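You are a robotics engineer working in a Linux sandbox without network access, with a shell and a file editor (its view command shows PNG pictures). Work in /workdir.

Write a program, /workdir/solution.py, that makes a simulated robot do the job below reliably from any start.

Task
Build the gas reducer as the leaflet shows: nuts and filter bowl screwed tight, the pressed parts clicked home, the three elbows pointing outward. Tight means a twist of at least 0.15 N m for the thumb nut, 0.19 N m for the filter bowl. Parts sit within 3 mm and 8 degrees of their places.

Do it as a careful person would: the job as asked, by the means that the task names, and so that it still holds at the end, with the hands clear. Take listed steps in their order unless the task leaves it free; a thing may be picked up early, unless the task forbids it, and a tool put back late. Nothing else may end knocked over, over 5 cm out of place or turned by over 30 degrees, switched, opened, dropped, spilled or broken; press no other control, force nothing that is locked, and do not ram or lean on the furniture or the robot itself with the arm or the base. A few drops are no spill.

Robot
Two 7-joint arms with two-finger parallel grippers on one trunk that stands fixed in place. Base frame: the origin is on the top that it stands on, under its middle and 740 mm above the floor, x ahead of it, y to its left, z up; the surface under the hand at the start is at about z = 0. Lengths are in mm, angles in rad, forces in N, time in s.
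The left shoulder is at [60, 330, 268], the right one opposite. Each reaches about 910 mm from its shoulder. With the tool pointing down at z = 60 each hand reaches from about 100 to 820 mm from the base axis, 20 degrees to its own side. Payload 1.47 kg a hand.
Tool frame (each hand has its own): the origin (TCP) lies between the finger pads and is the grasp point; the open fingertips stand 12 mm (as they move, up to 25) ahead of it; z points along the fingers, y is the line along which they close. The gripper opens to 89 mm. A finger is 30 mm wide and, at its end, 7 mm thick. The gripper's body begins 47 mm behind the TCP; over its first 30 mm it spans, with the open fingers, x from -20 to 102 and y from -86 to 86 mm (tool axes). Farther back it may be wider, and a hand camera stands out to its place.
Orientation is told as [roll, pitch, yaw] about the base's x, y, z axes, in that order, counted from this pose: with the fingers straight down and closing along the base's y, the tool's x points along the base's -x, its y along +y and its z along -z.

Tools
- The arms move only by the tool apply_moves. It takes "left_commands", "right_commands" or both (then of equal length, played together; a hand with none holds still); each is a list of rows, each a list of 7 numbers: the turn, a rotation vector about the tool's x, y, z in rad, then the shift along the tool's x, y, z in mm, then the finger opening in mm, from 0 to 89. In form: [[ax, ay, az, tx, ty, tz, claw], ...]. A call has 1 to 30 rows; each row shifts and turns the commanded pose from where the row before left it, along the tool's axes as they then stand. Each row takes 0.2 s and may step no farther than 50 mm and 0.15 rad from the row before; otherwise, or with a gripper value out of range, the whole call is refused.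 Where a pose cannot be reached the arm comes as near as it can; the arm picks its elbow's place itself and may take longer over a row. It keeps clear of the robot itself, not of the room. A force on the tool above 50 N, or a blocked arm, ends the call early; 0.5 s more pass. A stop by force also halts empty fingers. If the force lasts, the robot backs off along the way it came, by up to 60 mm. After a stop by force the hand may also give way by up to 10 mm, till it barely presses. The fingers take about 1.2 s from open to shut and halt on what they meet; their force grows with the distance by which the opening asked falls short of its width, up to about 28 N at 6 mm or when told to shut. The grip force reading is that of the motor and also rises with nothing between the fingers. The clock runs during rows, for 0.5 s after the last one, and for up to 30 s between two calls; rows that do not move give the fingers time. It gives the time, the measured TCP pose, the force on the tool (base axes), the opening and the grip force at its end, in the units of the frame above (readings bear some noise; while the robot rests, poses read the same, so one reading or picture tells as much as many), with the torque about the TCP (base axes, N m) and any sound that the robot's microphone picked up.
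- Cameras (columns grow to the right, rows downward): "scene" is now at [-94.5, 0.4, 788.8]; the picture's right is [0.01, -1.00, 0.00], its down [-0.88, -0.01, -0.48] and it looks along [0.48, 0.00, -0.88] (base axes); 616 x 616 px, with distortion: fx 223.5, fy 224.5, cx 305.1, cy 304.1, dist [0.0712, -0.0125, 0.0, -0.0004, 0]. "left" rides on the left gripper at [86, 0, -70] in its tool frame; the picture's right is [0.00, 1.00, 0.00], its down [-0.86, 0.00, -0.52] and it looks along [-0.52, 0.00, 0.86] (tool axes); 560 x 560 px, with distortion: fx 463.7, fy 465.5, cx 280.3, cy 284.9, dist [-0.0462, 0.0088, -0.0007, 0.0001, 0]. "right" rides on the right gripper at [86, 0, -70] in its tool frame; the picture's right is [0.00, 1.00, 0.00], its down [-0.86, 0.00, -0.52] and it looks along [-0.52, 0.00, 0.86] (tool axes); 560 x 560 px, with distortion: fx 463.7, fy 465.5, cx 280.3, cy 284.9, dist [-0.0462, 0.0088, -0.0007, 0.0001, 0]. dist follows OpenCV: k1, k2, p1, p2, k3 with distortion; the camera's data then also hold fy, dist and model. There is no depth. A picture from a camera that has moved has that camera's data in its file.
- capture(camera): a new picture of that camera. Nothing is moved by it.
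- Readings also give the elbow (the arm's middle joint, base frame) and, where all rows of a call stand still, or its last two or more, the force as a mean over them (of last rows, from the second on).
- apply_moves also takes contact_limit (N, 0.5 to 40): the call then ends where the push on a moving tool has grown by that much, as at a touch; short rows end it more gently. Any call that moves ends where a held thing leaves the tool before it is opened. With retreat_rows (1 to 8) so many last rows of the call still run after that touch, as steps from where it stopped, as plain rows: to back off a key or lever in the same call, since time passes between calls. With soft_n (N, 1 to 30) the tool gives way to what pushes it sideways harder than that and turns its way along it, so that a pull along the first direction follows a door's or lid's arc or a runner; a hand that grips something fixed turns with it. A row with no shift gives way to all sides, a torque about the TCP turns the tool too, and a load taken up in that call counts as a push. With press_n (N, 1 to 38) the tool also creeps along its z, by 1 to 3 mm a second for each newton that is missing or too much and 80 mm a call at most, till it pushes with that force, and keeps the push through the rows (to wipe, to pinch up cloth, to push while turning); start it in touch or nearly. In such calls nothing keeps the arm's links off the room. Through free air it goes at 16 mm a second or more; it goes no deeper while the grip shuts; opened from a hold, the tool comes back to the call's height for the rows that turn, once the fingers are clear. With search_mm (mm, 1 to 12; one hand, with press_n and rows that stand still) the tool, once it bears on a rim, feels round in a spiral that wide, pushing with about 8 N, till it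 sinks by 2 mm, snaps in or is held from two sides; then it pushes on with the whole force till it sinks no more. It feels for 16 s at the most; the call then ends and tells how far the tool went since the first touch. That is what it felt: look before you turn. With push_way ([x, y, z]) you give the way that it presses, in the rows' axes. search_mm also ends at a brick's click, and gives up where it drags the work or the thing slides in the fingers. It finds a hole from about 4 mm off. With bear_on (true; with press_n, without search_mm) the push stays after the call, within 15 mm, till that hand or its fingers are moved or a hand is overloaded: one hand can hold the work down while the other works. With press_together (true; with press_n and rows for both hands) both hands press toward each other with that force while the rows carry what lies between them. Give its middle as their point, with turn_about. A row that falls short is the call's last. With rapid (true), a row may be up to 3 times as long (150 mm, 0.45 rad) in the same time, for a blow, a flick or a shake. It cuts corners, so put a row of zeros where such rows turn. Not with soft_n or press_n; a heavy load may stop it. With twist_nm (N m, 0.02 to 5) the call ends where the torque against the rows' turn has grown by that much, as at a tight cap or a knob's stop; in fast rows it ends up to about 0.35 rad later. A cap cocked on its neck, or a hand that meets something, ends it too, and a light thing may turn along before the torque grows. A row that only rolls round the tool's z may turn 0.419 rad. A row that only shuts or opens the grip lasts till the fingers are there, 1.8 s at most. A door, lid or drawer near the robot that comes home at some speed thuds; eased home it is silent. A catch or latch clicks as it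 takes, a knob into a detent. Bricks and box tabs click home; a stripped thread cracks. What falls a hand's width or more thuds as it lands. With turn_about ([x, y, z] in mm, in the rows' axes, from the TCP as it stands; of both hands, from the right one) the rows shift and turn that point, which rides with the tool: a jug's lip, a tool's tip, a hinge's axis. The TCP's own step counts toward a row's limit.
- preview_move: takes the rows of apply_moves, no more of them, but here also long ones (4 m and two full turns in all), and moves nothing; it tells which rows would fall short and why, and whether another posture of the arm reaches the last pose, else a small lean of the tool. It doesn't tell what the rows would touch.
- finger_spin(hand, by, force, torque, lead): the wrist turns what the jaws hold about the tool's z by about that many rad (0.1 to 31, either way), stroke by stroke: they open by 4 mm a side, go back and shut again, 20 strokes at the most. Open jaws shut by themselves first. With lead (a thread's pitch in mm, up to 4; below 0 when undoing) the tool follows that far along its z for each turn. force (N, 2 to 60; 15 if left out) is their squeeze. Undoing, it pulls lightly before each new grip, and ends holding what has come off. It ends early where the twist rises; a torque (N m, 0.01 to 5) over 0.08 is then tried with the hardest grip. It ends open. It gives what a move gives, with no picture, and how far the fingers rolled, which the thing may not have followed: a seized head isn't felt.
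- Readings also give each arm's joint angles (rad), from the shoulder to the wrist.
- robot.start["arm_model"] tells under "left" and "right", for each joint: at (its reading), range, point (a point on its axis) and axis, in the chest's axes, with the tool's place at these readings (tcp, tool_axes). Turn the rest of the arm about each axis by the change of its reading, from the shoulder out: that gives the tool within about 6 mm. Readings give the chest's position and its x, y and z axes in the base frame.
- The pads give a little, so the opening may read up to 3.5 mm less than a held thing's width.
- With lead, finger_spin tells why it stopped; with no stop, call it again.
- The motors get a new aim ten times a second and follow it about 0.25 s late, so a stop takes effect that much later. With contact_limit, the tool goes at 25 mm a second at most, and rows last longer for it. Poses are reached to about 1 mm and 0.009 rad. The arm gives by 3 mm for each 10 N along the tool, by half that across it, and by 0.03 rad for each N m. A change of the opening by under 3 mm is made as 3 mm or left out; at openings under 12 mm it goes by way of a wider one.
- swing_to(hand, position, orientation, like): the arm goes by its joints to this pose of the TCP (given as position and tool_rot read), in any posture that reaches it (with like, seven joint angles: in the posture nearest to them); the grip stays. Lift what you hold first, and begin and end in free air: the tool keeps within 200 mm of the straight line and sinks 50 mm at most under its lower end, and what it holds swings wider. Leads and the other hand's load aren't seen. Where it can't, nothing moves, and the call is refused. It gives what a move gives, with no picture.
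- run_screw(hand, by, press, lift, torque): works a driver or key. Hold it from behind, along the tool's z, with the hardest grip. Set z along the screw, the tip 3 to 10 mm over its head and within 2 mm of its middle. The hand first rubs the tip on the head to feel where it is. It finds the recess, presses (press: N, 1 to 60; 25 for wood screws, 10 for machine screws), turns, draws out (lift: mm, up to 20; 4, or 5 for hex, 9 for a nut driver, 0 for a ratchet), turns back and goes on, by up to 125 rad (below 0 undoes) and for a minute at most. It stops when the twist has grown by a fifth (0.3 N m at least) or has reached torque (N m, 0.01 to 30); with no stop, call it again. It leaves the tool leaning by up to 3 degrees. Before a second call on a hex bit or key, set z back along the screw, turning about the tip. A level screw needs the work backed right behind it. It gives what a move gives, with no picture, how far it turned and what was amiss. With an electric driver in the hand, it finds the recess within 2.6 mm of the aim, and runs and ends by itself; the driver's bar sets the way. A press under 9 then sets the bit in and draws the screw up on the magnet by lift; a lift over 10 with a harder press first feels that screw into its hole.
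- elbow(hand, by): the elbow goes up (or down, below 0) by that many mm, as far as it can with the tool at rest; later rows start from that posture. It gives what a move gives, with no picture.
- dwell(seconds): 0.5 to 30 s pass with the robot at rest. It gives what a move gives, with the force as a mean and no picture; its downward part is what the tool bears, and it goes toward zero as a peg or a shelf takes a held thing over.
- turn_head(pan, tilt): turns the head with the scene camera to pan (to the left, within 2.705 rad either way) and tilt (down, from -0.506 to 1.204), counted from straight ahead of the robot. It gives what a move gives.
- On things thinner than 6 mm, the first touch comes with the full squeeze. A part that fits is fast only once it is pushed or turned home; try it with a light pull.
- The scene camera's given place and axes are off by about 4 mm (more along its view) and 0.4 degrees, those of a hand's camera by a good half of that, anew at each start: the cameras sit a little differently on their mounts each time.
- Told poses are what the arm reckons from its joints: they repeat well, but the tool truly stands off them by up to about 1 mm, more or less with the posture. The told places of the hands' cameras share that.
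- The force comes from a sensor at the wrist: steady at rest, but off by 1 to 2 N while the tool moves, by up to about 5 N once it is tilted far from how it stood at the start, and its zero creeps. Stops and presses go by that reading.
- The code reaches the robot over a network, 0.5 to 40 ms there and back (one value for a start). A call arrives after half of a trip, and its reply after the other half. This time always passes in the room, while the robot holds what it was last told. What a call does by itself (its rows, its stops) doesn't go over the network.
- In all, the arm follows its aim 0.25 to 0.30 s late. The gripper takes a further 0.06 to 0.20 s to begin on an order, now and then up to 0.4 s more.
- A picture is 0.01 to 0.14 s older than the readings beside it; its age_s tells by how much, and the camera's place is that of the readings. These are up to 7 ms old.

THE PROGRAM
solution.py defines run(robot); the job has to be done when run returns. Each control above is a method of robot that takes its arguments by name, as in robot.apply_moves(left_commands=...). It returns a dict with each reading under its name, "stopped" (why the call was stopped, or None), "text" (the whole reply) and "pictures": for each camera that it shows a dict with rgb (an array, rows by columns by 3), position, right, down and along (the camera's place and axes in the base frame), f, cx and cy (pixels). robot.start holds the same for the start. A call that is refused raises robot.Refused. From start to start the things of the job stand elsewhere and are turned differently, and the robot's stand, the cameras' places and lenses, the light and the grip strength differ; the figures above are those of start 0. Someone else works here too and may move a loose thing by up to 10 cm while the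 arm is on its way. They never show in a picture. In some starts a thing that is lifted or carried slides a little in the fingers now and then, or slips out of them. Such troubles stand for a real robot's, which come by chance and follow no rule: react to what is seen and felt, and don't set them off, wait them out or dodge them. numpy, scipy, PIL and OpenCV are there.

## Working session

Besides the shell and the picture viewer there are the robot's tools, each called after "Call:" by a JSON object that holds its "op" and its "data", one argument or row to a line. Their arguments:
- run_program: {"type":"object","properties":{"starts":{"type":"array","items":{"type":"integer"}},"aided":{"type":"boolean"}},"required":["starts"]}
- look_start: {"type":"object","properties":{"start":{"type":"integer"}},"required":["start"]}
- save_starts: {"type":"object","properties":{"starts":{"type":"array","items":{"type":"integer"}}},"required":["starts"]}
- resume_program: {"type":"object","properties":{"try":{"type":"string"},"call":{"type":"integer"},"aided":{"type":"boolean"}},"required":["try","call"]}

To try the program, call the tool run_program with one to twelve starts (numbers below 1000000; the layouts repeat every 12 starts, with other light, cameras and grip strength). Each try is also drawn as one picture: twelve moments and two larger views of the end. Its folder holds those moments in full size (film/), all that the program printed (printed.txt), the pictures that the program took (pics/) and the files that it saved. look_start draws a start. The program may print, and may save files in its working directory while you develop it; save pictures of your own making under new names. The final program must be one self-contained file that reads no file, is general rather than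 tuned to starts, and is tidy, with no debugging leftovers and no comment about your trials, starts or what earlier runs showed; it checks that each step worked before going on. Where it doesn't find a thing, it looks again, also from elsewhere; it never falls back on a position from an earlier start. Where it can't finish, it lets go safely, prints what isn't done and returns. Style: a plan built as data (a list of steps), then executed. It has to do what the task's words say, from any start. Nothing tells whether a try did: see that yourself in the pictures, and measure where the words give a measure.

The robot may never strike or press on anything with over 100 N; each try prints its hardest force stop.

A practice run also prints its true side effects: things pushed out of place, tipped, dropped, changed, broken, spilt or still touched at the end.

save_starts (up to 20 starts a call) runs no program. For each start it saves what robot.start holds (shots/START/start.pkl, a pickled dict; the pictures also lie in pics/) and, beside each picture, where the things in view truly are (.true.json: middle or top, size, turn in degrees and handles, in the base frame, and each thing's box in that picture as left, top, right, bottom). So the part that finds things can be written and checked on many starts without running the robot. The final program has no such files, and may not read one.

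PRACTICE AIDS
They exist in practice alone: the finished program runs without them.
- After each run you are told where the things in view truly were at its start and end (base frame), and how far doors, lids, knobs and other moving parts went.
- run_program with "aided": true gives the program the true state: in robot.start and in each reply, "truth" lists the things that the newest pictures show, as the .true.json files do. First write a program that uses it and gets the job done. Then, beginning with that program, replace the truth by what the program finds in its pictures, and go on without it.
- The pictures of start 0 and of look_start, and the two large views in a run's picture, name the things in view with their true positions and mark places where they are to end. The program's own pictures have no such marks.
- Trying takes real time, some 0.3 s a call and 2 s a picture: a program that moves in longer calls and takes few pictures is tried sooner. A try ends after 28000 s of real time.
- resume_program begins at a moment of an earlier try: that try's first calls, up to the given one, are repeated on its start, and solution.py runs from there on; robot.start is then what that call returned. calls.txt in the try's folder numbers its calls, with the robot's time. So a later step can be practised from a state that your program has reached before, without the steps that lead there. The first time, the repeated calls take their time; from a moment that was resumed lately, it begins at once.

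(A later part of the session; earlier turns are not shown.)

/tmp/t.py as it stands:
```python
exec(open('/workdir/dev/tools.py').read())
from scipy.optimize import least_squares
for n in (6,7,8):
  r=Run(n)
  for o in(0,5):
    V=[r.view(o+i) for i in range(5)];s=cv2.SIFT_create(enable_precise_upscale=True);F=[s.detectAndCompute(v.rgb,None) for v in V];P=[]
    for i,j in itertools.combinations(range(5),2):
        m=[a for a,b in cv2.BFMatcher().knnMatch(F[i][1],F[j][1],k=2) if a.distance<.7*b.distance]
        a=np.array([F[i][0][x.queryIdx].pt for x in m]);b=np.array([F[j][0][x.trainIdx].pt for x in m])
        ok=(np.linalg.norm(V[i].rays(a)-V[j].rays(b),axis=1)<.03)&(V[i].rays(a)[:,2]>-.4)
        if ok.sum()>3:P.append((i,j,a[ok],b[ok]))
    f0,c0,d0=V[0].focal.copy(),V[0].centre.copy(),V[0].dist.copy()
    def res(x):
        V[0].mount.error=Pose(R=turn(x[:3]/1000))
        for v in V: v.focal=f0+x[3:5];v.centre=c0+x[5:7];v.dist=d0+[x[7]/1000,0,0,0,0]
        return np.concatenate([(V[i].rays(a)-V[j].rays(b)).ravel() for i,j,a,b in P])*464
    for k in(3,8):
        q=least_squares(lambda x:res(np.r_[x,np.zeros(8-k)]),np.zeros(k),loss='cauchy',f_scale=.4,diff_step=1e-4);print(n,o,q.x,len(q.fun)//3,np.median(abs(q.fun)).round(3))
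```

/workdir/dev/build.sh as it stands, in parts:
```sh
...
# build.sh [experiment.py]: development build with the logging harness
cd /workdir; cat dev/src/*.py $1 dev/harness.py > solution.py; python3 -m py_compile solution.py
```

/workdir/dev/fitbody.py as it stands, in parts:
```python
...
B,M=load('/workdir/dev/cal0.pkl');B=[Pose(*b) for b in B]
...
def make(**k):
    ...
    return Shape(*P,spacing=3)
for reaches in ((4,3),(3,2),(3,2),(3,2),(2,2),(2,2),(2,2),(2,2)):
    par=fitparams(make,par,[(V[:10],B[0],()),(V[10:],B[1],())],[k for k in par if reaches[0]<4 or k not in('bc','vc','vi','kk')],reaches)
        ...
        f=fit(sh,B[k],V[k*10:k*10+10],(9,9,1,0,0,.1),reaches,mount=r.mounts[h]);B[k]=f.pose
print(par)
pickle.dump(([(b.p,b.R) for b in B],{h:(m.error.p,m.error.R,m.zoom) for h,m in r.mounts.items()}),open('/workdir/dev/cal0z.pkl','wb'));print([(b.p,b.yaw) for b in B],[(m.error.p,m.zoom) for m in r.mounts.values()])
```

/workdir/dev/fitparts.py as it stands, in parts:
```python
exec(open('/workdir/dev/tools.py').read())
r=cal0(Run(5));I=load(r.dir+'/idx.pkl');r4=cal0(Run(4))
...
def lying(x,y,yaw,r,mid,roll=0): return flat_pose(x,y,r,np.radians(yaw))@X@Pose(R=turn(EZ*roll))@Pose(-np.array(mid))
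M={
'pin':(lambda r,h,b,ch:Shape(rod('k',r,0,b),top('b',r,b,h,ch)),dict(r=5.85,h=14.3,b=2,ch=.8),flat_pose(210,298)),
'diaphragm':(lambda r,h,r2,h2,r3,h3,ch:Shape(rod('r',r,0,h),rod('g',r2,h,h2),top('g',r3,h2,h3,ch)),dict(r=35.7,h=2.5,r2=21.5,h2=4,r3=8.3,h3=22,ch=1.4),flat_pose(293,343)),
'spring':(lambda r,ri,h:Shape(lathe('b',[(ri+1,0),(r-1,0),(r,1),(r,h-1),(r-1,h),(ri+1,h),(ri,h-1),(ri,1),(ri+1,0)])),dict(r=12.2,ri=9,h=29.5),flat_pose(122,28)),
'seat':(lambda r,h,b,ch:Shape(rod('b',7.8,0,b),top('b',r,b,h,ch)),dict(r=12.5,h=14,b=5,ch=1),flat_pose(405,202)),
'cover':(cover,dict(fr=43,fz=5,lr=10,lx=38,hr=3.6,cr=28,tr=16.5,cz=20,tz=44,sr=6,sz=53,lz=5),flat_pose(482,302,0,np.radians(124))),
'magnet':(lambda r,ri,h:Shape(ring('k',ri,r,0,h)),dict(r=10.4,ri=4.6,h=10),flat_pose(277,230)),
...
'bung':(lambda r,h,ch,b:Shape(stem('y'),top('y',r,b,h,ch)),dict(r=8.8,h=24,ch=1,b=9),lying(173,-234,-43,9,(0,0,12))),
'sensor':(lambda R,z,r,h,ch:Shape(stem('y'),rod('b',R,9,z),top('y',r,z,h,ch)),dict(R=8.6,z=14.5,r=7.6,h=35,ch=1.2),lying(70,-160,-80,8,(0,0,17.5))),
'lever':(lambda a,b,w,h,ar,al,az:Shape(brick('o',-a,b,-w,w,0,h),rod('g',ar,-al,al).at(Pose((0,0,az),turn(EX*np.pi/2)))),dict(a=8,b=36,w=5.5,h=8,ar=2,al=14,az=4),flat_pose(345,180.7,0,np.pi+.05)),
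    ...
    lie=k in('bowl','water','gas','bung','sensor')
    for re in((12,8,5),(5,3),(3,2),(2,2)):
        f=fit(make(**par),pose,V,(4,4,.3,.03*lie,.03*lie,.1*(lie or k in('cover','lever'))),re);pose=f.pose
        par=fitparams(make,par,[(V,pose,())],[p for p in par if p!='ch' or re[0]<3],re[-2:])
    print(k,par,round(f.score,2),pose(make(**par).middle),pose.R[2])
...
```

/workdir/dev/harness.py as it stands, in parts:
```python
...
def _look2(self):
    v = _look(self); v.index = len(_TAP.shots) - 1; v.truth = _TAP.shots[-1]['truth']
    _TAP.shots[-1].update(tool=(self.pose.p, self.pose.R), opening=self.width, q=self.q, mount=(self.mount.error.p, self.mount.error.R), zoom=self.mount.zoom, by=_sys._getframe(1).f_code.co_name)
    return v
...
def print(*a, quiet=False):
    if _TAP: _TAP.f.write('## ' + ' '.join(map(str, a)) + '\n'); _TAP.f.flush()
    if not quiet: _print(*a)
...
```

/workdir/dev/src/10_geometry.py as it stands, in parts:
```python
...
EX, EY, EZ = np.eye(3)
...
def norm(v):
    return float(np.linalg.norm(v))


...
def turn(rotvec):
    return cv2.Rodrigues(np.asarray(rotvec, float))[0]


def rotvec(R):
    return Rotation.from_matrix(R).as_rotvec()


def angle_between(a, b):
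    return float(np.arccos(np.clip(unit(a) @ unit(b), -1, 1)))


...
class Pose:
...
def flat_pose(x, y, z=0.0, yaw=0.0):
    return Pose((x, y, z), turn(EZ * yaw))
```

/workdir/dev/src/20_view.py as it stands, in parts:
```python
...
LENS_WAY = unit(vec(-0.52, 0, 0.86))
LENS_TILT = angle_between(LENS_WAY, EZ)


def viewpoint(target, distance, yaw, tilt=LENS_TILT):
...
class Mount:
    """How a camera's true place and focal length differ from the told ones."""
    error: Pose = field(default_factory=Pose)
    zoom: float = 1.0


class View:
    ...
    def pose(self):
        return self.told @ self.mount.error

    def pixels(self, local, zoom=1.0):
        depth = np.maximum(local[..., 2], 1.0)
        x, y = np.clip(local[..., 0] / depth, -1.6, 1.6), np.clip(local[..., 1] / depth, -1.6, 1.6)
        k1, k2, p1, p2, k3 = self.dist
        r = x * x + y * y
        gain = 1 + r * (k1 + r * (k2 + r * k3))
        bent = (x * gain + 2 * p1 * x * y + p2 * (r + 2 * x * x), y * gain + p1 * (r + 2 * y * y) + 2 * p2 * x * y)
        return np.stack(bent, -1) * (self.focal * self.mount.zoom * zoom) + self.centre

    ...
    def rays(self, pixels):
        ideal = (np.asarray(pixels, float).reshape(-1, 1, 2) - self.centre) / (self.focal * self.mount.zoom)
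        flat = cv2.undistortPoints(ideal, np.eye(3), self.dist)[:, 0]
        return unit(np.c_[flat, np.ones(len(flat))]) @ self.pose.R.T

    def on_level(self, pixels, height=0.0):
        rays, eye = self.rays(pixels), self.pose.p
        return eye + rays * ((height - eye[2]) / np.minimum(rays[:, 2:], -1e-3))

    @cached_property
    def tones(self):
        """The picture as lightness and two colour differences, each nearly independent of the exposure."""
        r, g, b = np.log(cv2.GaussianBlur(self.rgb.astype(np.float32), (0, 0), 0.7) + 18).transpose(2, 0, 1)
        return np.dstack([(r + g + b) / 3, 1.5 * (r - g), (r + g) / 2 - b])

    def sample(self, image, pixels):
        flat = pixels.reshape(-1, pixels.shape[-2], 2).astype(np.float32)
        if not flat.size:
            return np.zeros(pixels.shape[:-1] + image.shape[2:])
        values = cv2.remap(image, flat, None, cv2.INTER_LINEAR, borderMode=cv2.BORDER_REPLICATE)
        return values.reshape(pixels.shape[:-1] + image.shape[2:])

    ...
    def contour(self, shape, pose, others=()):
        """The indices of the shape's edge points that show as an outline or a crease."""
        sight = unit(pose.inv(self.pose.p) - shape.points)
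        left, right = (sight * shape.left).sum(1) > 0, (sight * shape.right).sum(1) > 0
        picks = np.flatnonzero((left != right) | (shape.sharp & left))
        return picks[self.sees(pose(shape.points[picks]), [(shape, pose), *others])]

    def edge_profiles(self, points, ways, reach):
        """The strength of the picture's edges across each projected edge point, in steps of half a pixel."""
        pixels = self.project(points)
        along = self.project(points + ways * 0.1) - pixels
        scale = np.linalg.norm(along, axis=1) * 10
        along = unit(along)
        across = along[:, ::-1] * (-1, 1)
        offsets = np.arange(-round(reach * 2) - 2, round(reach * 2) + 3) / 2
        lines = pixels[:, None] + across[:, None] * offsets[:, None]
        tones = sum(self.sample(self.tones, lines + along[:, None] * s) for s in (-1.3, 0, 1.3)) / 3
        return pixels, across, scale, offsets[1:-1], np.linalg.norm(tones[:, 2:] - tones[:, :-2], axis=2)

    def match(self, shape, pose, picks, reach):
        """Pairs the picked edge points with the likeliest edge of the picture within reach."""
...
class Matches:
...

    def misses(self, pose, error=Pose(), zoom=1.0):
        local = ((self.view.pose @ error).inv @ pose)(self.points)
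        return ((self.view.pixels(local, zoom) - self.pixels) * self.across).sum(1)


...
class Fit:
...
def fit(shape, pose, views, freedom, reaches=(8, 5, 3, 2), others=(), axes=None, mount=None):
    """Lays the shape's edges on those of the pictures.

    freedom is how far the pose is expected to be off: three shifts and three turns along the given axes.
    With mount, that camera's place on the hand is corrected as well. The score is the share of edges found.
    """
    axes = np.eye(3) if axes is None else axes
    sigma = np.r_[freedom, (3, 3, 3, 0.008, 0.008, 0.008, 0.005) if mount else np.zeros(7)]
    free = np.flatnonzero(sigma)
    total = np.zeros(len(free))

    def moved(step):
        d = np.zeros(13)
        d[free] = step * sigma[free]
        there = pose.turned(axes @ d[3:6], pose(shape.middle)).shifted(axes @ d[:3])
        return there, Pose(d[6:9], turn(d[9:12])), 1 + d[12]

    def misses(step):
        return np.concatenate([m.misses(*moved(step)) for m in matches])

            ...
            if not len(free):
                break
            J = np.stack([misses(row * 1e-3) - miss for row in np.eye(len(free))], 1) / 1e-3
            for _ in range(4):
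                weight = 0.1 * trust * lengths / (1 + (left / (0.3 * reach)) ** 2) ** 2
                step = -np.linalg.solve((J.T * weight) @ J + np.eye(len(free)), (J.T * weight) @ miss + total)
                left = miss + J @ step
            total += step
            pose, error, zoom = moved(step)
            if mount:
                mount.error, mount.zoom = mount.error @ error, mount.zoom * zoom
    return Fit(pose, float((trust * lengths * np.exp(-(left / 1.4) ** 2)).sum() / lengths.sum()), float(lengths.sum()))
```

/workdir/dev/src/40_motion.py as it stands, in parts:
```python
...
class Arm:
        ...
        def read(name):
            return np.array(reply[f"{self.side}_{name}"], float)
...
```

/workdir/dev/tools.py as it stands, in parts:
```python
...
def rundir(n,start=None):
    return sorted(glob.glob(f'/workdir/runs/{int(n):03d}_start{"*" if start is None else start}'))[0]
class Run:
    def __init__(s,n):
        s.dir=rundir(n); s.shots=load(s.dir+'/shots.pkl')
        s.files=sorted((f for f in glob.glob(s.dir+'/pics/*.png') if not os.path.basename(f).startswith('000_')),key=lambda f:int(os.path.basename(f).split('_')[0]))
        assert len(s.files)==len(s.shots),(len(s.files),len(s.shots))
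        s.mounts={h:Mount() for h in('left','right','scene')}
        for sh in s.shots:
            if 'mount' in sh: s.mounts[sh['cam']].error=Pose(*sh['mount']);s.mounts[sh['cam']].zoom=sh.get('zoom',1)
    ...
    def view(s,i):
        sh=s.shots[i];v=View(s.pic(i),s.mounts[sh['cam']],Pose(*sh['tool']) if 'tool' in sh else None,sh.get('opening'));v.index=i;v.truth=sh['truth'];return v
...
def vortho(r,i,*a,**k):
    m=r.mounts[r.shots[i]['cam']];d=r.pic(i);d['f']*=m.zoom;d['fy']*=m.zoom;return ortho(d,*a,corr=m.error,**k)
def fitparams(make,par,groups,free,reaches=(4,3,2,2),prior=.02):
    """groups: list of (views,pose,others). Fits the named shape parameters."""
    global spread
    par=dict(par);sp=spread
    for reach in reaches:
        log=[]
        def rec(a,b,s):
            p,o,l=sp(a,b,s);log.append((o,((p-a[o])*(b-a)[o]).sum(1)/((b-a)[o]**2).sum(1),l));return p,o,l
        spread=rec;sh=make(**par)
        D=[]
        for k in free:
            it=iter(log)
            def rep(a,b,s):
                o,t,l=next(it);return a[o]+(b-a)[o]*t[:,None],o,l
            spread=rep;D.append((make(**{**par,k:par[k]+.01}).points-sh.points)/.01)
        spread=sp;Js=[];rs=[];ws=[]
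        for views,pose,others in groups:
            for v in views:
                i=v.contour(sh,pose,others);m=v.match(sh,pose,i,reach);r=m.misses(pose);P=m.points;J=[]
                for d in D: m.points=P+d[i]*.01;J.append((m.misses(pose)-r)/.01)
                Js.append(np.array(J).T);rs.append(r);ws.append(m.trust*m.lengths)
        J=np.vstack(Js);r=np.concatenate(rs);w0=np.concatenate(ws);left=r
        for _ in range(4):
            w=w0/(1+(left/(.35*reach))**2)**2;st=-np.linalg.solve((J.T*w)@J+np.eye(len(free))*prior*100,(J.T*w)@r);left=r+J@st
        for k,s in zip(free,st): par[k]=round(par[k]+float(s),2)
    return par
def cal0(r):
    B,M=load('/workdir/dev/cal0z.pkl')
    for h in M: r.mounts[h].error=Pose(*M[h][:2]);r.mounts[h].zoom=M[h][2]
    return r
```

Call:
{"op": "run_program", "data": {
  "starts": [0,2,12]
}}

```text
start 0: the program ran to its end; ended at 21 s after 20 calls; force stops 0; side effects: none; picture: runs/006_start0/film.png
truly, at the start (base frame, mm): valve lever middle [279.0, 156.0, 4.0], turned 0.0 degrees; diaphragm middle [293.0, 343.0, 11.0], turned -23.0 degrees; main spring middle [122.0, 28.0, 15.0], turned 141.0 degrees; spring seat middle [405.0, 202.0, 7.0], turned 21.0 degrees; reducer cover middle [482.0, 302.0, 27.0], turned 124.0 degrees; filter element middle [466.0, -63.0, 13.0], turned -42.0 degrees; ring magnet middle [277.0, 230.0, 5.0], turned -80.0 degrees; thumb nut middle [482.0, -165.0, 7.0], turned -111.0 degrees; thumb nut middle [194.0, -399.0, 7.0], turned 75.0 degrees; thumb nut middle [147.0, -79.0, 7.0], turned -150.0 degrees; thumb nut middle [363.0, -329.0, 7.0], turned 129.0 degrees; adjuster cap middle [427.0, -161.0, 7.0], turned -120.0 degrees; filter bowl middle [202.0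, 18.0, 19.0], turned 166.0 degrees; water elbow middle [475.0, -340.0, 9.0], turned 113.0 degrees; water elbow middle [378.0, -392.0, 9.0], turned 137.0 degrees; gas elbow middle [402.0, -248.0, 8.0], turned 23.0 degrees
truly, at the end (base frame, mm): valve lever middle [279.0, 156.0, 4.0], turned 0.0 degrees; diaphragm middle [293.0, 343.0, 11.0], turned -23.0 degrees; main spring middle [122.0, 28.0, 15.0], turned 141.0 degrees; spring seat middle [405.0, 202.0, 7.0], turned 21.0 degrees; reducer cover middle [482.0, 302.0, 27.0], turned 124.0 degrees; filter element middle [466.0, -63.0, 13.0], turned -42.0 degrees; ring magnet middle [277.0, 230.0, 5.0], turned -80.0 degrees; thumb nut middle [482.0, -165.0, 7.0], turned -111.0 degrees; thumb nut middle [194.0, -399.0, 7.0], turned 75.0 degrees; thumb nut middle [147.0, -79.0, 7.0], turned -150.0 degrees; thumb nut middle [363.0, -329.0, 7.0], turned 129.0 degrees; adjuster cap middle [427.0, -161.0, 7.0], turned -120.0 degrees; filter bowl middle [202.0, 18.0, 19.0], turned 166.0 degrees; water elbow middle [475.0, -340.0, 9.0], turned 113.0 degrees; water elbow middle [378.0, -392.0, 9.0], turned 137.0 degrees; gas elbow middle [402.0, -248.0, 8.0], turned 23.0 degrees
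real 21s, in calls 21s, pictures 10

start 2: the program ran to its end; ended at 21 s after 20 calls; force stops 0; side effects: none; picture: runs/006_start2/film.png
truly, at the start (base frame, mm): valve pin middle [371.0, 149.0, 7.0], turned -117.0 degrees; valve lever middle [233.0, 196.0, 4.0], turned 89.0 degrees; diaphragm middle [113.0, 215.0, 11.0], turned 148.0 degrees; main spring middle [262.0, 451.0, 15.0], turned -22.0 degrees; spring seat middle [402.0, 219.0, 7.0], turned 108.0 degrees; reducer cover middle [286.0, 334.0, 27.0], turned -92.0 degrees; filter element middle [210.0, 132.0, 13.0], turned -57.0 degrees; ring magnet middle [197.0, 32.0, 5.0], turned 129.0 degrees; thumb nut middle [127.0, 45.0, 7.0], turned 8.0 degrees; thumb nut middle [188.0, -105.0, 7.0], turned -28.0 degrees; thumb nut middle [469.0, -87.0, 7.0], turned 152.0 degrees; thumb nut middle [106.0, -61.0, 7.0], turned 163.0 degrees; adjuster cap middle [460.0, 181.0, 7.0], turned 158.0 degrees; filter bowl middle [520.0, 277.0, 19.0], turned 161.0 degrees; water elbow middle [486.0, -331.0, 9.0], turned -69.0 degrees; water elbow middle [437.0, -148.0, 9.0], turned -151.0 degrees
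truly, at the end (base frame, mm): valve lever middle [233.0, 196.0, 4.0], turned 89.0 degrees; diaphragm middle [113.0, 215.0, 11.0], turned 148.0 degrees; main spring middle [262.0, 451.0, 15.0], turned -22.0 degrees; spring seat middle [402.0, 219.0, 7.0], turned 108.0 degrees; reducer cover middle [286.0, 334.0, 27.0], turned -92.0 degrees; filter element middle [210.0, 132.0, 13.0], turned -57.0 degrees; ring magnet middle [197.0, 32.0, 5.0], turned 129.0 degrees; thumb nut middle [127.0, 45.0, 7.0], turned 8.0 degrees; thumb nut middle [188.0, -105.0, 7.0], turned -28.0 degrees; thumb nut middle [469.0, -87.0, 7.0], turned 152.0 degrees; thumb nut middle [106.0, -61.0, 7.0], turned 163.0 degrees; adjuster cap middle [460.0, 181.0, 7.0], turned 158.0 degrees; filter bowl middle [520.0, 277.0, 19.0], turned 161.0 degrees; water elbow middle [486.0, -331.0, 9.0], turned -69.0 degrees; water elbow middle [437.0, -148.0, 9.0], turned -151.0 degrees; gas elbow middle [399.0, -217.0, 8.0], turned -122.0 degrees
real 22s, in calls 22s, pictures 10

start 12: the program ran to its end; ended at 21 s after 20 calls; force stops 0; side effects: none; picture: runs/006_start12/film.png
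truly, at the start (base frame, mm): valve pin middle [209.0, 298.0, 7.0], turned 27.0 degrees; valve lever middle [279.0, 156.0, 4.0], turned 0.0 degrees; diaphragm middle [293.0, 343.0, 11.0], turned -23.0 degrees; main spring middle [122.0, 28.0, 15.0], turned 141.0 degrees; spring seat middle [405.0, 202.0, 7.0], turned 21.0 degrees; reducer cover middle [482.0, 302.0, 27.0], turned 124.0 degrees; filter element middle [466.0, -63.0, 13.0], turned -42.0 degrees; ring magnet middle [277.0, 230.0, 5.0], turned -80.0 degrees; thumb nut middle [482.0, -165.0, 7.0], turned -111.0 degrees; thumb nut middle [194.0, -399.0, 7.0], turned 75.0 degrees; thumb nut middle [147.0, -79.0, 7.0], turned -150.0 degrees; thumb nut middle [363.0, -329.0, 7.0], turned 129.0 degrees; adjuster cap middle [427.0, -161.0, 7.0], turned -120.0 degrees; filter bowl middle [202.0, 18.0, 19.0], turned 166.0 degrees; water elbow middle [475.0, -340.0, 9.0], turned 113.0 degrees; water elbow middle [378.0, -392.0, 9.0], turned 137.0 degrees
truly, at the end (base frame, mm): valve pin middle [209.0, 298.0, 7.0], turned 27.0 degrees; valve lever middle [279.0, 156.0, 4.0], turned 0.0 degrees; diaphragm middle [293.0, 343.0, 11.0], turned -23.0 degrees; main spring middle [122.0, 28.0, 15.0], turned 141.0 degrees; spring seat middle [405.0, 202.0, 7.0], turned 21.0 degrees; reducer cover middle [482.0, 302.0, 27.0], turned 124.0 degrees; filter element middle [466.0, -63.0, 13.0], turned -42.0 degrees; ring magnet middle [277.0, 230.0, 5.0], turned -80.0 degrees; thumb nut middle [482.0, -165.0, 7.0], turned -111.0 degrees; thumb nut middle [194.0, -399.0, 7.0], turned 75.0 degrees; thumb nut middle [147.0, -79.0, 7.0], turned -150.0 degrees; thumb nut middle [363.0, -329.0, 7.0], turned 129.0 degrees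; adjuster cap middle [427.0, -161.0, 7.0], turned -120.0 degrees; filter bowl middle [202.0, 18.0, 19.0], turned 166.0 degrees; water elbow middle [475.0, -340.0, 9.0], turned 113.0 degrees; water elbow middle [378.0, -392.0, 9.0], turned 137.0 degrees
real 21s, in calls 21s, pictures 10
```

```bash
cd /workdir; ls runs; python3 /tmp/t.py
```

```text
002_start0
003_start0
004_start0
005_start0
006_start0
006_start12
006_start2
6 0 [ 1.73 -0.32  2.53] 770 0.174
6 0 [ 2.84 -0.83  2.62 -0.85 -0.22 -0.01 -1.08  0.12] 770 0.161
6 5 [ 5.29 -0.64 -2.82] 1274 0.192
6 5 [ 7.27 -1.43 -2.67 -0.18 -0.21  0.02 -2.14 -4.22] 1274 0.176Traceback (most recent call last):
  File "/tmp/t.py", line 4, in <module>
    r=Run(n)
  File "<string>", line 35, in __init__
  File "<string>", line 32, in rundir
IndexError: list index out of range
```

```bash
cd /workdir && python3 - <<'EOF'
p='dev/src/20_view.py';s=open(p).read()
s=s.replace('''    """How a camera's true place and focal length differ from the told ones."""
    error: Pose = field(default_factory=Pose)
    zoom: float = 1.0
''','''    """How a camera truly sits, in the frame in which it is told to sit."""
    error: Pose = field(default_factory=Pose)
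''')
s=s.replace("def pixels(self, local, zoom=1.0):","def pixels(self, local):").replace("* (self.focal * self.mount.zoom * zoom) + self.centre","* self.focal + self.centre").replace("- self.centre) / (self.focal * self.mount.zoom)","- self.centre) / self.focal")
s=s.replace("def misses(self, pose, error=Pose(), zoom=1.0):","def misses(self, pose, error):").replace("self.view.pixels(local, zoom) -","self.view.pixels(local) -")
s=s.replace("(3, 3, 3, 0.008, 0.008, 0.008, 0.005) if mount else np.zeros(7)","(3, 3, 3, 0.005, 0.005, 0.005) if mount else np.zeros(6)").replace("d = np.zeros(13)","d = np.zeros(12)")
s=s.replace("return there, Pose(d[6:9], turn(d[9:12])), 1 + d[12]","return there, Pose(d[6:9], turn(d[9:]))")
s=s.replace("pose, error, zoom = moved(step)","pose, error = moved(step)").replace("mount.error, mount.zoom = mount.error @ error, mount.zoom * zoom","mount.error = mount.error @ error")
a=s.index("    @cached_property\n    def tones");b=s.index("    def sample")
s=s[:a]+'''    @cached_property
    def soft(self):
        return cv2.GaussianBlur(self.rgb.astype(np.float32), (0, 0), 0.6)

'''+s[b:]
s=s.replace('''        tones = sum(self.sample(self.tones, lines + along[:, None] * s) for s in (-1.3, 0, 1.3)) / 3
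        return pixels, across, scale, offsets[1:-1], np.linalg.norm(tones[:, 2:] - tones[:, :-2], axis=2)
''','''        rgb = sum(self.sample(self.soft, lines + along[:, None] * s) for s in (-1.3, 0, 1.3)) / 3
        level = ndimage.uniform_filter1d(rgb, 15, axis=1, mode="nearest")[:, 1:-1] + 18
        change = ((rgb[:, 2:] - rgb[:, :-2]) / level) @ TONES.T
        return pixels, across, scale, offsets[1:-1], np.linalg.norm(change, axis=2)
''')
s=s.replace("LENS_TILT = angle_between(LENS_WAY, EZ)\n","LENS_TILT = angle_between(LENS_WAY, EZ)\nTONES = np.array([(1 / 3, 1 / 3, 1 / 3), (1.5, -1.5, 0), (0.5, 0.5, -1)], np.float32)  # lightness, red, yellow\n")
open(p,'w').write(s)
p='dev/harness.py';s=open(p).read();s=s.replace(" zoom=self.mount.zoom,","");open(p,'w').write(s)
p='dev/tools.py';s=open(p).read();s=s.replace("d['f']*=m.zoom;d['fy']*=m.zoom;","").replace(";r.mounts[h].zoom=M[h][2]","").replace("def __init__(s,n):\n        s.dir=rundir(n)","def __init__(s,n,start=None):\n        s.dir=rundir(n,start)");open(p,'w').write(s)
p='dev/fitbody.py';s=open(p).read();s=s.replace(",m.error.R,m.zoom)",",m.error.R)").replace("(m.error.p,m.zoom)","(m.error.p,rotvec(m.error.R)*1000)")
s+='''for i,v in enumerate(V):
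    f=fit(sh,B[i//10],[v],(3,3,3,.02,.02,.02),(4,3,2));print(i,f.pose((0,0,45)),(rotvec(f.pose.R)*1000).round(),end=' | ')
'''
open(p,'w').write(s)
p='dev/fitparts.py';s=open(p).read();s=s.replace("lying(70,-160,-80","lying(70,-160,10").replace("flat_pose(210,298)","flat_pose(209,298)").replace("(4,4,.3,","(4,4,.3*lie,").replace("((12,8,5),(5,3)","((6,4),(4,3)").replace("if p!='ch' or","if p not in('ch','ar','c','b') or").replace("fr=43,fz=5,","fr=46,fz=6,").replace("tr=16.5,cz=20,tz=44,sr=6,sz=53,lz=5","tr=18.5,cz=17,tz=44,sr=6.6,sz=53,lz=6").replace("cr=28","cr=31")
open(p,'w').write(s)
EOF
python3 dev/fitbody.py; echo; python3 dev/fitparts.py
```

```text
Traceback (most recent call last):
  File "/workdir/dev/fitbody.py", line 21, in <module>
    par=fitparams(make,par,[(V[:10],B[0],()),(V[10:],B[1],())],[k for k in par if reaches[0]<4 or k not in('bc','vc','vi','kk')],reaches)
  File "<string>", line 88, in fitparams
TypeError: Matches.misses() missing 1 required positional argument: 'error'
Traceback (most recent call last):
  File "/workdir/dev/fitparts.py", line 35, in <module>
    par=fitparams(make,par,[(V,pose,())],[p for p in par if p not in('ch','ar','c','b') or re[0]<3],re[-2:])
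  File "<string>", line 88, in fitparams
TypeError: Matches.misses() missing 1 required positional argument: 'error'
```

```bash
cd /workdir && sed -i 's/m.misses(pose)/m.misses(pose,Pose())/g' dev/tools.py; python3 dev/fitbody.py; echo; python3 dev/fitparts.py
```

```text
{'px': 89.45, 'py0': -109.03, 'py1': 118.87, 'pz': 6.91, 'rr': 46.6, 'rz': 57.9, 'ri': 37.37, 'rc': 35.92, 'lz': 53.21, 'ci': 30.04, 'fz': 30.07, 'sx': 37.93, 'sr': 10.14, 'sz': 71.64, 'st': 2.86, 'gx': -70.05, 'gz': 40.63, 'wx': 21.43, 'wy': -77.88, 'fx': 70.2, 'fy': 18.41, 'br': 10.91, 'bc': 6.97, 'bh': 5.73, 'bd': 1.55, 'bz': 29.0, 'ww': 33.6, 'we': -89.5, 'gw': 12.4, 'ge': -81.4, 'fw': 30.2, 'fe': 82.8, 'vy': 16.53, 'vz': 35.53, 'vr': 11.59, 'vc': 7.53, 'vi': 6.33, 'oy': 85.46, 'orr': 20.48, 'oz': 32.02, 'tr': 14.27, 'tz': 37.65, 'pr': 3.66, 'ptz': 74.58, 'o2z': 28.0, 'ow': 18.0, 'kx0': 6.89, 'kx1': 12.59, 'ky': -11.7, 'kw': 7.74, 'kz': 52.14, 'kg': 2.2, 'kk': 4.41, 'kd': 44.5, 'kb': 45.41}
[(array([345.07,  -0.13,   0.13]), 0.0017990859449059649), (array([345.25,  -0.88,   0.55]), -0.005323570689635071)] [(array([ 0.56, -0.78,  3.44]), array([-2.95, -0.74,  1.4 ])), (array([-1.12, -2.35,  5.24]), array([ 1.91, -0.93,  0.96])), (array([0., 0., 0.]), array([0., 0., 0.]))]
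0 [344.8   -0.25  46.21] [-0.  0.  2.] | 1 [345.03  -0.09  45.1 ] [0. 0. 3.] | 2 [345.24   0.03  44.41] [ 1. -1.  2.] | 3 [345.01   0.24  44.83] [1. 1. 2.] | 4 [345.02   0.1   44.79] [1. 1. 2.] | 5 [345.32   0.18  44.88] [1. 2. 2.] | 6 [345.02  -0.04  45.83] [-3.  3.  1.] | 7 [345.32  -0.07  45.36] [-2.  1.  2.] | 8 [345.09  -0.39  45.57] [-4.  0.  2.] | 9 [345.11  -0.17  45.44] [-3.  2.  2.] | 10 [345.1   -0.37  46.66] [-3.  2. -5.] | 11 [345.14  -0.38  45.16] [ 1.  0. -6.] | 12 [345.27  -1.01  45.52] [-1.  0. -5.] | 13 [345.12  -0.6   45.64] [-1. -1. -5.] | 14 [345.26  -0.91  45.73] [-2.  1. -6.] | 15 [345.33  -1.    45.22] [-1.  3. -6.] | 16 [345.48  -0.84  45.85] [ 2.  1. -6.] | 17 [345.29  -0.9   45.49] [-0.  1. -6.] | 18 [345.24  -0.34  45.22] [ 1.  0. -6.] | 19 [345.14  -0.76  45.13] [-2.  2. -6.] | 
pin {'r': 5.7, 'h': 13.38, 'b': 2.14, 'ch': 0.94} 0.86 [208.74 298.05   6.69] [0. 0. 1.]
diaphragm {'r': 34.74, 'h': 1.78, 'r2': 20.98, 'h2': 3.56, 'r3': 8.11, 'h3': 20.9, 'ch': 1.51} 0.72 [293.42 342.98  10.45] [0. 0. 1.]
spring {'r': 11.8, 'ri': 9.01, 'h': 28.46} 0.67 [121.76  27.92  14.23] [0. 0. 1.]
seat {'r': 12.04, 'h': 13.01, 'b': 4.51, 'ch': 1.09} 0.79 [405.05 201.94   6.5 ] [0. 0. 1.]
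cover {'fr': 45.65, 'fz': 6.88, 'lr': 10.0, 'lx': 37.85, 'hr': 3.34, 'cr': 30.96, 'tr': 18.15, 'cz': 17.31, 'tz': 43.64, 'sr': 6.64, 'sz': 51.32, 'lz': 6.73} 0.72 [482.15 302.74  25.66] [0. 0. 1.]
magnet {'r': 10.14, 'ri': 4.27, 'h': 8.99} 0.86 [277.28 229.93   4.5 ] [0. 0. 1.]
element {'r': 11.54, 'ri': 4.3, 'h': 25.94, 'c': 1.3} 0.73 [463.32 -60.78  12.97] [0. 0. 1.]
nut {'r': 9.69, 'ri': 3.02, 'h': 12.0, 'b': 2.91} 0.79 [ 362.43 -330.      6.  ] [0. 0. 1.]
cap {'r': 9.94, 'h': 12.88, 'ch': 1.21} 0.77 [ 427.36 -161.51    6.44] [0. 0. 1.]
bowl {'r': 18.23, 'h': 50.01, 'ch': 1.85} 0.68 [201.8   18.37  18.07] [-1.    0.02 -0.01]
water {'r': 8.96, 'h': 33.55, 'bz': 22.81, 'bl': 28.57, 'br': 6.86, 'ch': 2.22} 0.61 [ 475.29 -339.83    8.7 ] [-0.09  1.   -0.  ]
gas {'r': 8.9, 'h': 32.66, 'bz': 23.04, 'bl': 29.14, 'br': 5.3, 'ch': 2.09} 0.64 [ 401.73 -248.18    8.13] [-0.12  0.99  0.  ]
bung {'r': 8.68, 'h': 24.01, 'ch': 1.03, 'b': 8.84} 0.69 [ 172.48 -233.24    9.2 ] [-1.    0.01 -0.01]
sensor {'R': 8.27, 'z': 14.42, 'r': 7.47, 'h': 34.77, 'ch': 1.34} 0.6 [  70.48 -159.82    8.11] [-1.   -0.   -0.05]
lever {'a': 7.45, 'b': 35.58, 'w': 5.1, 'h': 7.09, 'ar': 2.15, 'al': 13.4, 'az': 2.6} 0.86 [280.   152.71   3.54] [0. 0. 1.]
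```

```bash
cd /workdir && python3 - <<'EOF'
p='dev/fitbody.py';s=open(p).read()
s=s.replace("for reaches in ((4,3),(3,2),(3,2),(3,2),(2,2),(2,2),(2,2),(2,2)):","from scipy.optimize import least_squares\nfor reaches in ((4,3),(3,2),(3,2),(3,2),(2,2),(2,2)):")
s=s.replace("print(par)\n","""    ms=[v.match(sh,B[i//10],v.contour(sh,B[i//10]),2.5) for i,v in enumerate(V)];P0=[m.points for m in ms]
    def res(x):
        o=[]
        for i,m in enumerate(ms):
            y=x[1+i//10*10:];m.points=P0[i]*(1+x[0]/1000)
            o.append(m.misses(Pose(B[i//10].p+y[:3],turn(EZ*y[3]/1000)@B[i//10].R),Pose(y[4:7],turn(y[7:10]/1000)))[m.trust>.7])
        return np.concatenate(o)
    x=least_squares(res,np.zeros(21),loss='cauchy',f_scale=.5,max_nfev=12).x;print('scale',x[0].round(1),end=' ')
    dz=(B[0].p[2]+B[1].p[2]+x[3]+x[13])/2
    par={k:round(float(v*(1+x[0]/1000)+dz*(k[-1]=='z' or k=='kb')),2) for k,v in par.items()};sh=make(**par)
    for k,h in enumerate(('left','right')):
        y=x[1+k*10:];B[k]=Pose(B[k].p+y[:3]-EZ*dz,turn(EZ*y[3]/1000)@B[k].R);r.mounts[h].error=r.mounts[h].error@Pose(y[4:7],turn(y[7:10]/1000))
print(par)
""")
open(p,'w').write(s)
EOF
python3 dev/fitbody.py; echo; python3 dev/fitparts.py
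```

```text
scale 19.3 scale 2.5 scale 0.7 scale 0.1 scale 0.0 scale -0.2 {'px': 91.47, 'py0': -111.38, 'py1': 121.33, 'pz': 6.36, 'rr': 47.65, 'rz': 58.52, 'ri': 38.21, 'rc': 36.7, 'lz': 53.75, 'ci': 30.7, 'fz': 30.09, 'sx': 38.79, 'sr': 10.36, 'sz': 72.57, 'st': 2.91, 'gx': -71.65, 'gz': 40.81, 'wx': 21.9, 'wy': -79.61, 'fx': 71.76, 'fy': 18.8, 'br': 11.16, 'bc': 7.14, 'bh': 5.87, 'bd': 1.58, 'bz': 29.0, 'ww': 34.35, 'we': -91.52, 'gw': 12.68, 'ge': -83.23, 'fw': 30.87, 'fe': 84.66, 'vy': 16.88, 'vz': 35.7, 'vr': 11.84, 'vc': 7.69, 'vi': 6.47, 'oy': 87.39, 'orr': 20.96, 'oz': 32.02, 'tr': 14.59, 'tz': 37.77, 'pr': 3.75, 'ptz': 75.53, 'o2z': 27.98, 'ow': 18.41, 'kx0': 7.05, 'kx1': 12.89, 'ky': -11.98, 'kw': 7.9, 'kz': 52.61, 'kg': 2.25, 'kk': 4.53, 'kd': 45.5, 'kb': 45.81}
[(array([345.17,  -0.13,  -0.23]), 0.002965067867835458), (array([345.34,  -0.83,   0.23]), -0.006158869198729322)] [(array([ 0.41, -0.95, -1.  ]), array([-3.48,  0.12,  0.59])), (array([-0.95, -2.51,  0.82]), array([ 1.14, -2.06,  1.3 ])), (array([0., 0., 0.]), array([0., 0., 0.]))]
0 [344.89  -0.22  44.7 ] [ 1. -0.  3.] | 1 [345.14  -0.08  44.78] [-0. -1.  4.] | 2 [345.23  -0.13  44.16] [ 0. -1.  3.] | 3 [345.13   0.23  44.49] [1. 0. 3.] | 4 [345.13   0.07  44.48] [2. 2. 3.] | 5 [345.43   0.15  44.72] [2. 3. 3.] | 6 [345.13  -0.08  45.23] [-3.  3.  2.] | 7 [345.51  -0.05  45.13] [-3.  2.  3.] | 8 [345.21  -0.37  45.26] [-5.  0.  3.] | 9 [345.23  -0.19  45.09] [-3.  2.  3.] | 10 [345.21  -0.48  45.17] [-4.  1. -6.] | 11 [345.27  -0.44  44.89] [-0. -1. -7.] | 12 [345.24  -0.91  45.33] [-1.  0. -7.] | 13 [345.19  -0.63  45.35] [-2. -1. -6.] | 14 [345.32  -0.91  45.46] [-3.  2. -7.] | 15 [345.44  -1.04  45.1 ] [-2.  4. -7.] | 16 [345.54  -0.79  45.28] [ 3.  1. -6.] | 17 [345.45  -0.89  45.31] [ 1.  1.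 -7.] | 18 [345.41  -0.41  45.02] [ 2. -1. -7.] | 19 [345.33  -0.84  44.85] [-2.  2. -7.] | 
pin {'r': 5.86, 'h': 13.62, 'b': 2.06, 'ch': 0.98} 0.89 [208.83 298.12   6.81] [0. 0. 1.]
diaphragm {'r': 35.75, 'h': 1.43, 'r2': 21.58, 'h2': 3.31, 'r3': 8.35, 'h3': 21.11, 'ch': 1.56} 0.73 [293.5  342.94  10.55] [0. 0. 1.]
spring {'r': 12.14, 'ri': 9.29, 'h': 28.78} 0.67 [121.8   27.93  14.39] [0. 0. 1.]
seat {'r': 12.38, 'h': 13.14, 'b': 4.4, 'ch': 1.12} 0.78 [405.07 201.94   6.57] [0. 0. 1.]
cover {'fr': 46.78, 'fz': 6.35, 'lr': 10.21, 'lx': 38.77, 'hr': 3.43, 'cr': 31.73, 'tr': 18.57, 'cz': 17.0, 'tz': 44.01, 'sr': 6.8, 'sz': 51.86, 'lz': 6.23} 0.7 [482.15 302.75  25.93] [0. 0. 1.]
magnet {'r': 10.43, 'ri': 4.38, 'h': 9.06} 0.83 [277.33 229.91   4.53] [0. 0. 1.]
element {'r': 11.73, 'ri': 4.6, 'h': 25.62, 'c': 1.46} 0.74 [466.01 -62.06  12.81] [0. 0. 1.]
nut {'r': 9.98, 'ri': 3.1, 'h': 12.12, 'b': 2.78} 0.78 [ 362.41 -330.03    6.06] [0. 0. 1.]
cap {'r': 10.24, 'h': 13.03, 'ch': 1.27} 0.78 [ 427.37 -161.49    6.51] [0. 0. 1.]
bowl {'r': 18.66, 'h': 49.84, 'ch': 1.9} 0.85 [202.52  18.16  18.1 ] [-1.    0.01 -0.  ]
water {'r': 9.07, 'h': 32.72, 'bz': 22.88, 'bl': 30.15, 'br': 6.64, 'ch': 2.34} 0.7 [ 474.4  -339.75    8.62] [-0.1   0.99  0.01]
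gas {'r': 9.18, 'h': 32.73, 'bz': 22.78, 'bl': 30.0, 'br': 5.36, 'ch': 2.15} 0.71 [ 401.88 -248.51    8.24] [-0.12  0.99 -0.01]
bung {'r': 8.73, 'h': 23.94, 'ch': 1.01, 'b': 8.81} 0.79 [ 172.7  -233.73    9.16] [-1.  0.  0.]
sensor {'R': 8.03, 'z': 15.23, 'r': 7.82, 'h': 34.79, 'ch': 1.21} 0.73 [  69.89 -159.58    8.59] [-1.   -0.02 -0.01]
lever {'a': 7.82, 'b': 35.88, 'w': 5.06, 'h': 7.01, 'ar': 2.21, 'al': 13.5, 'az': 2.21} 0.84 [279.08 155.     3.5 ] [0. 0. 1.]
```

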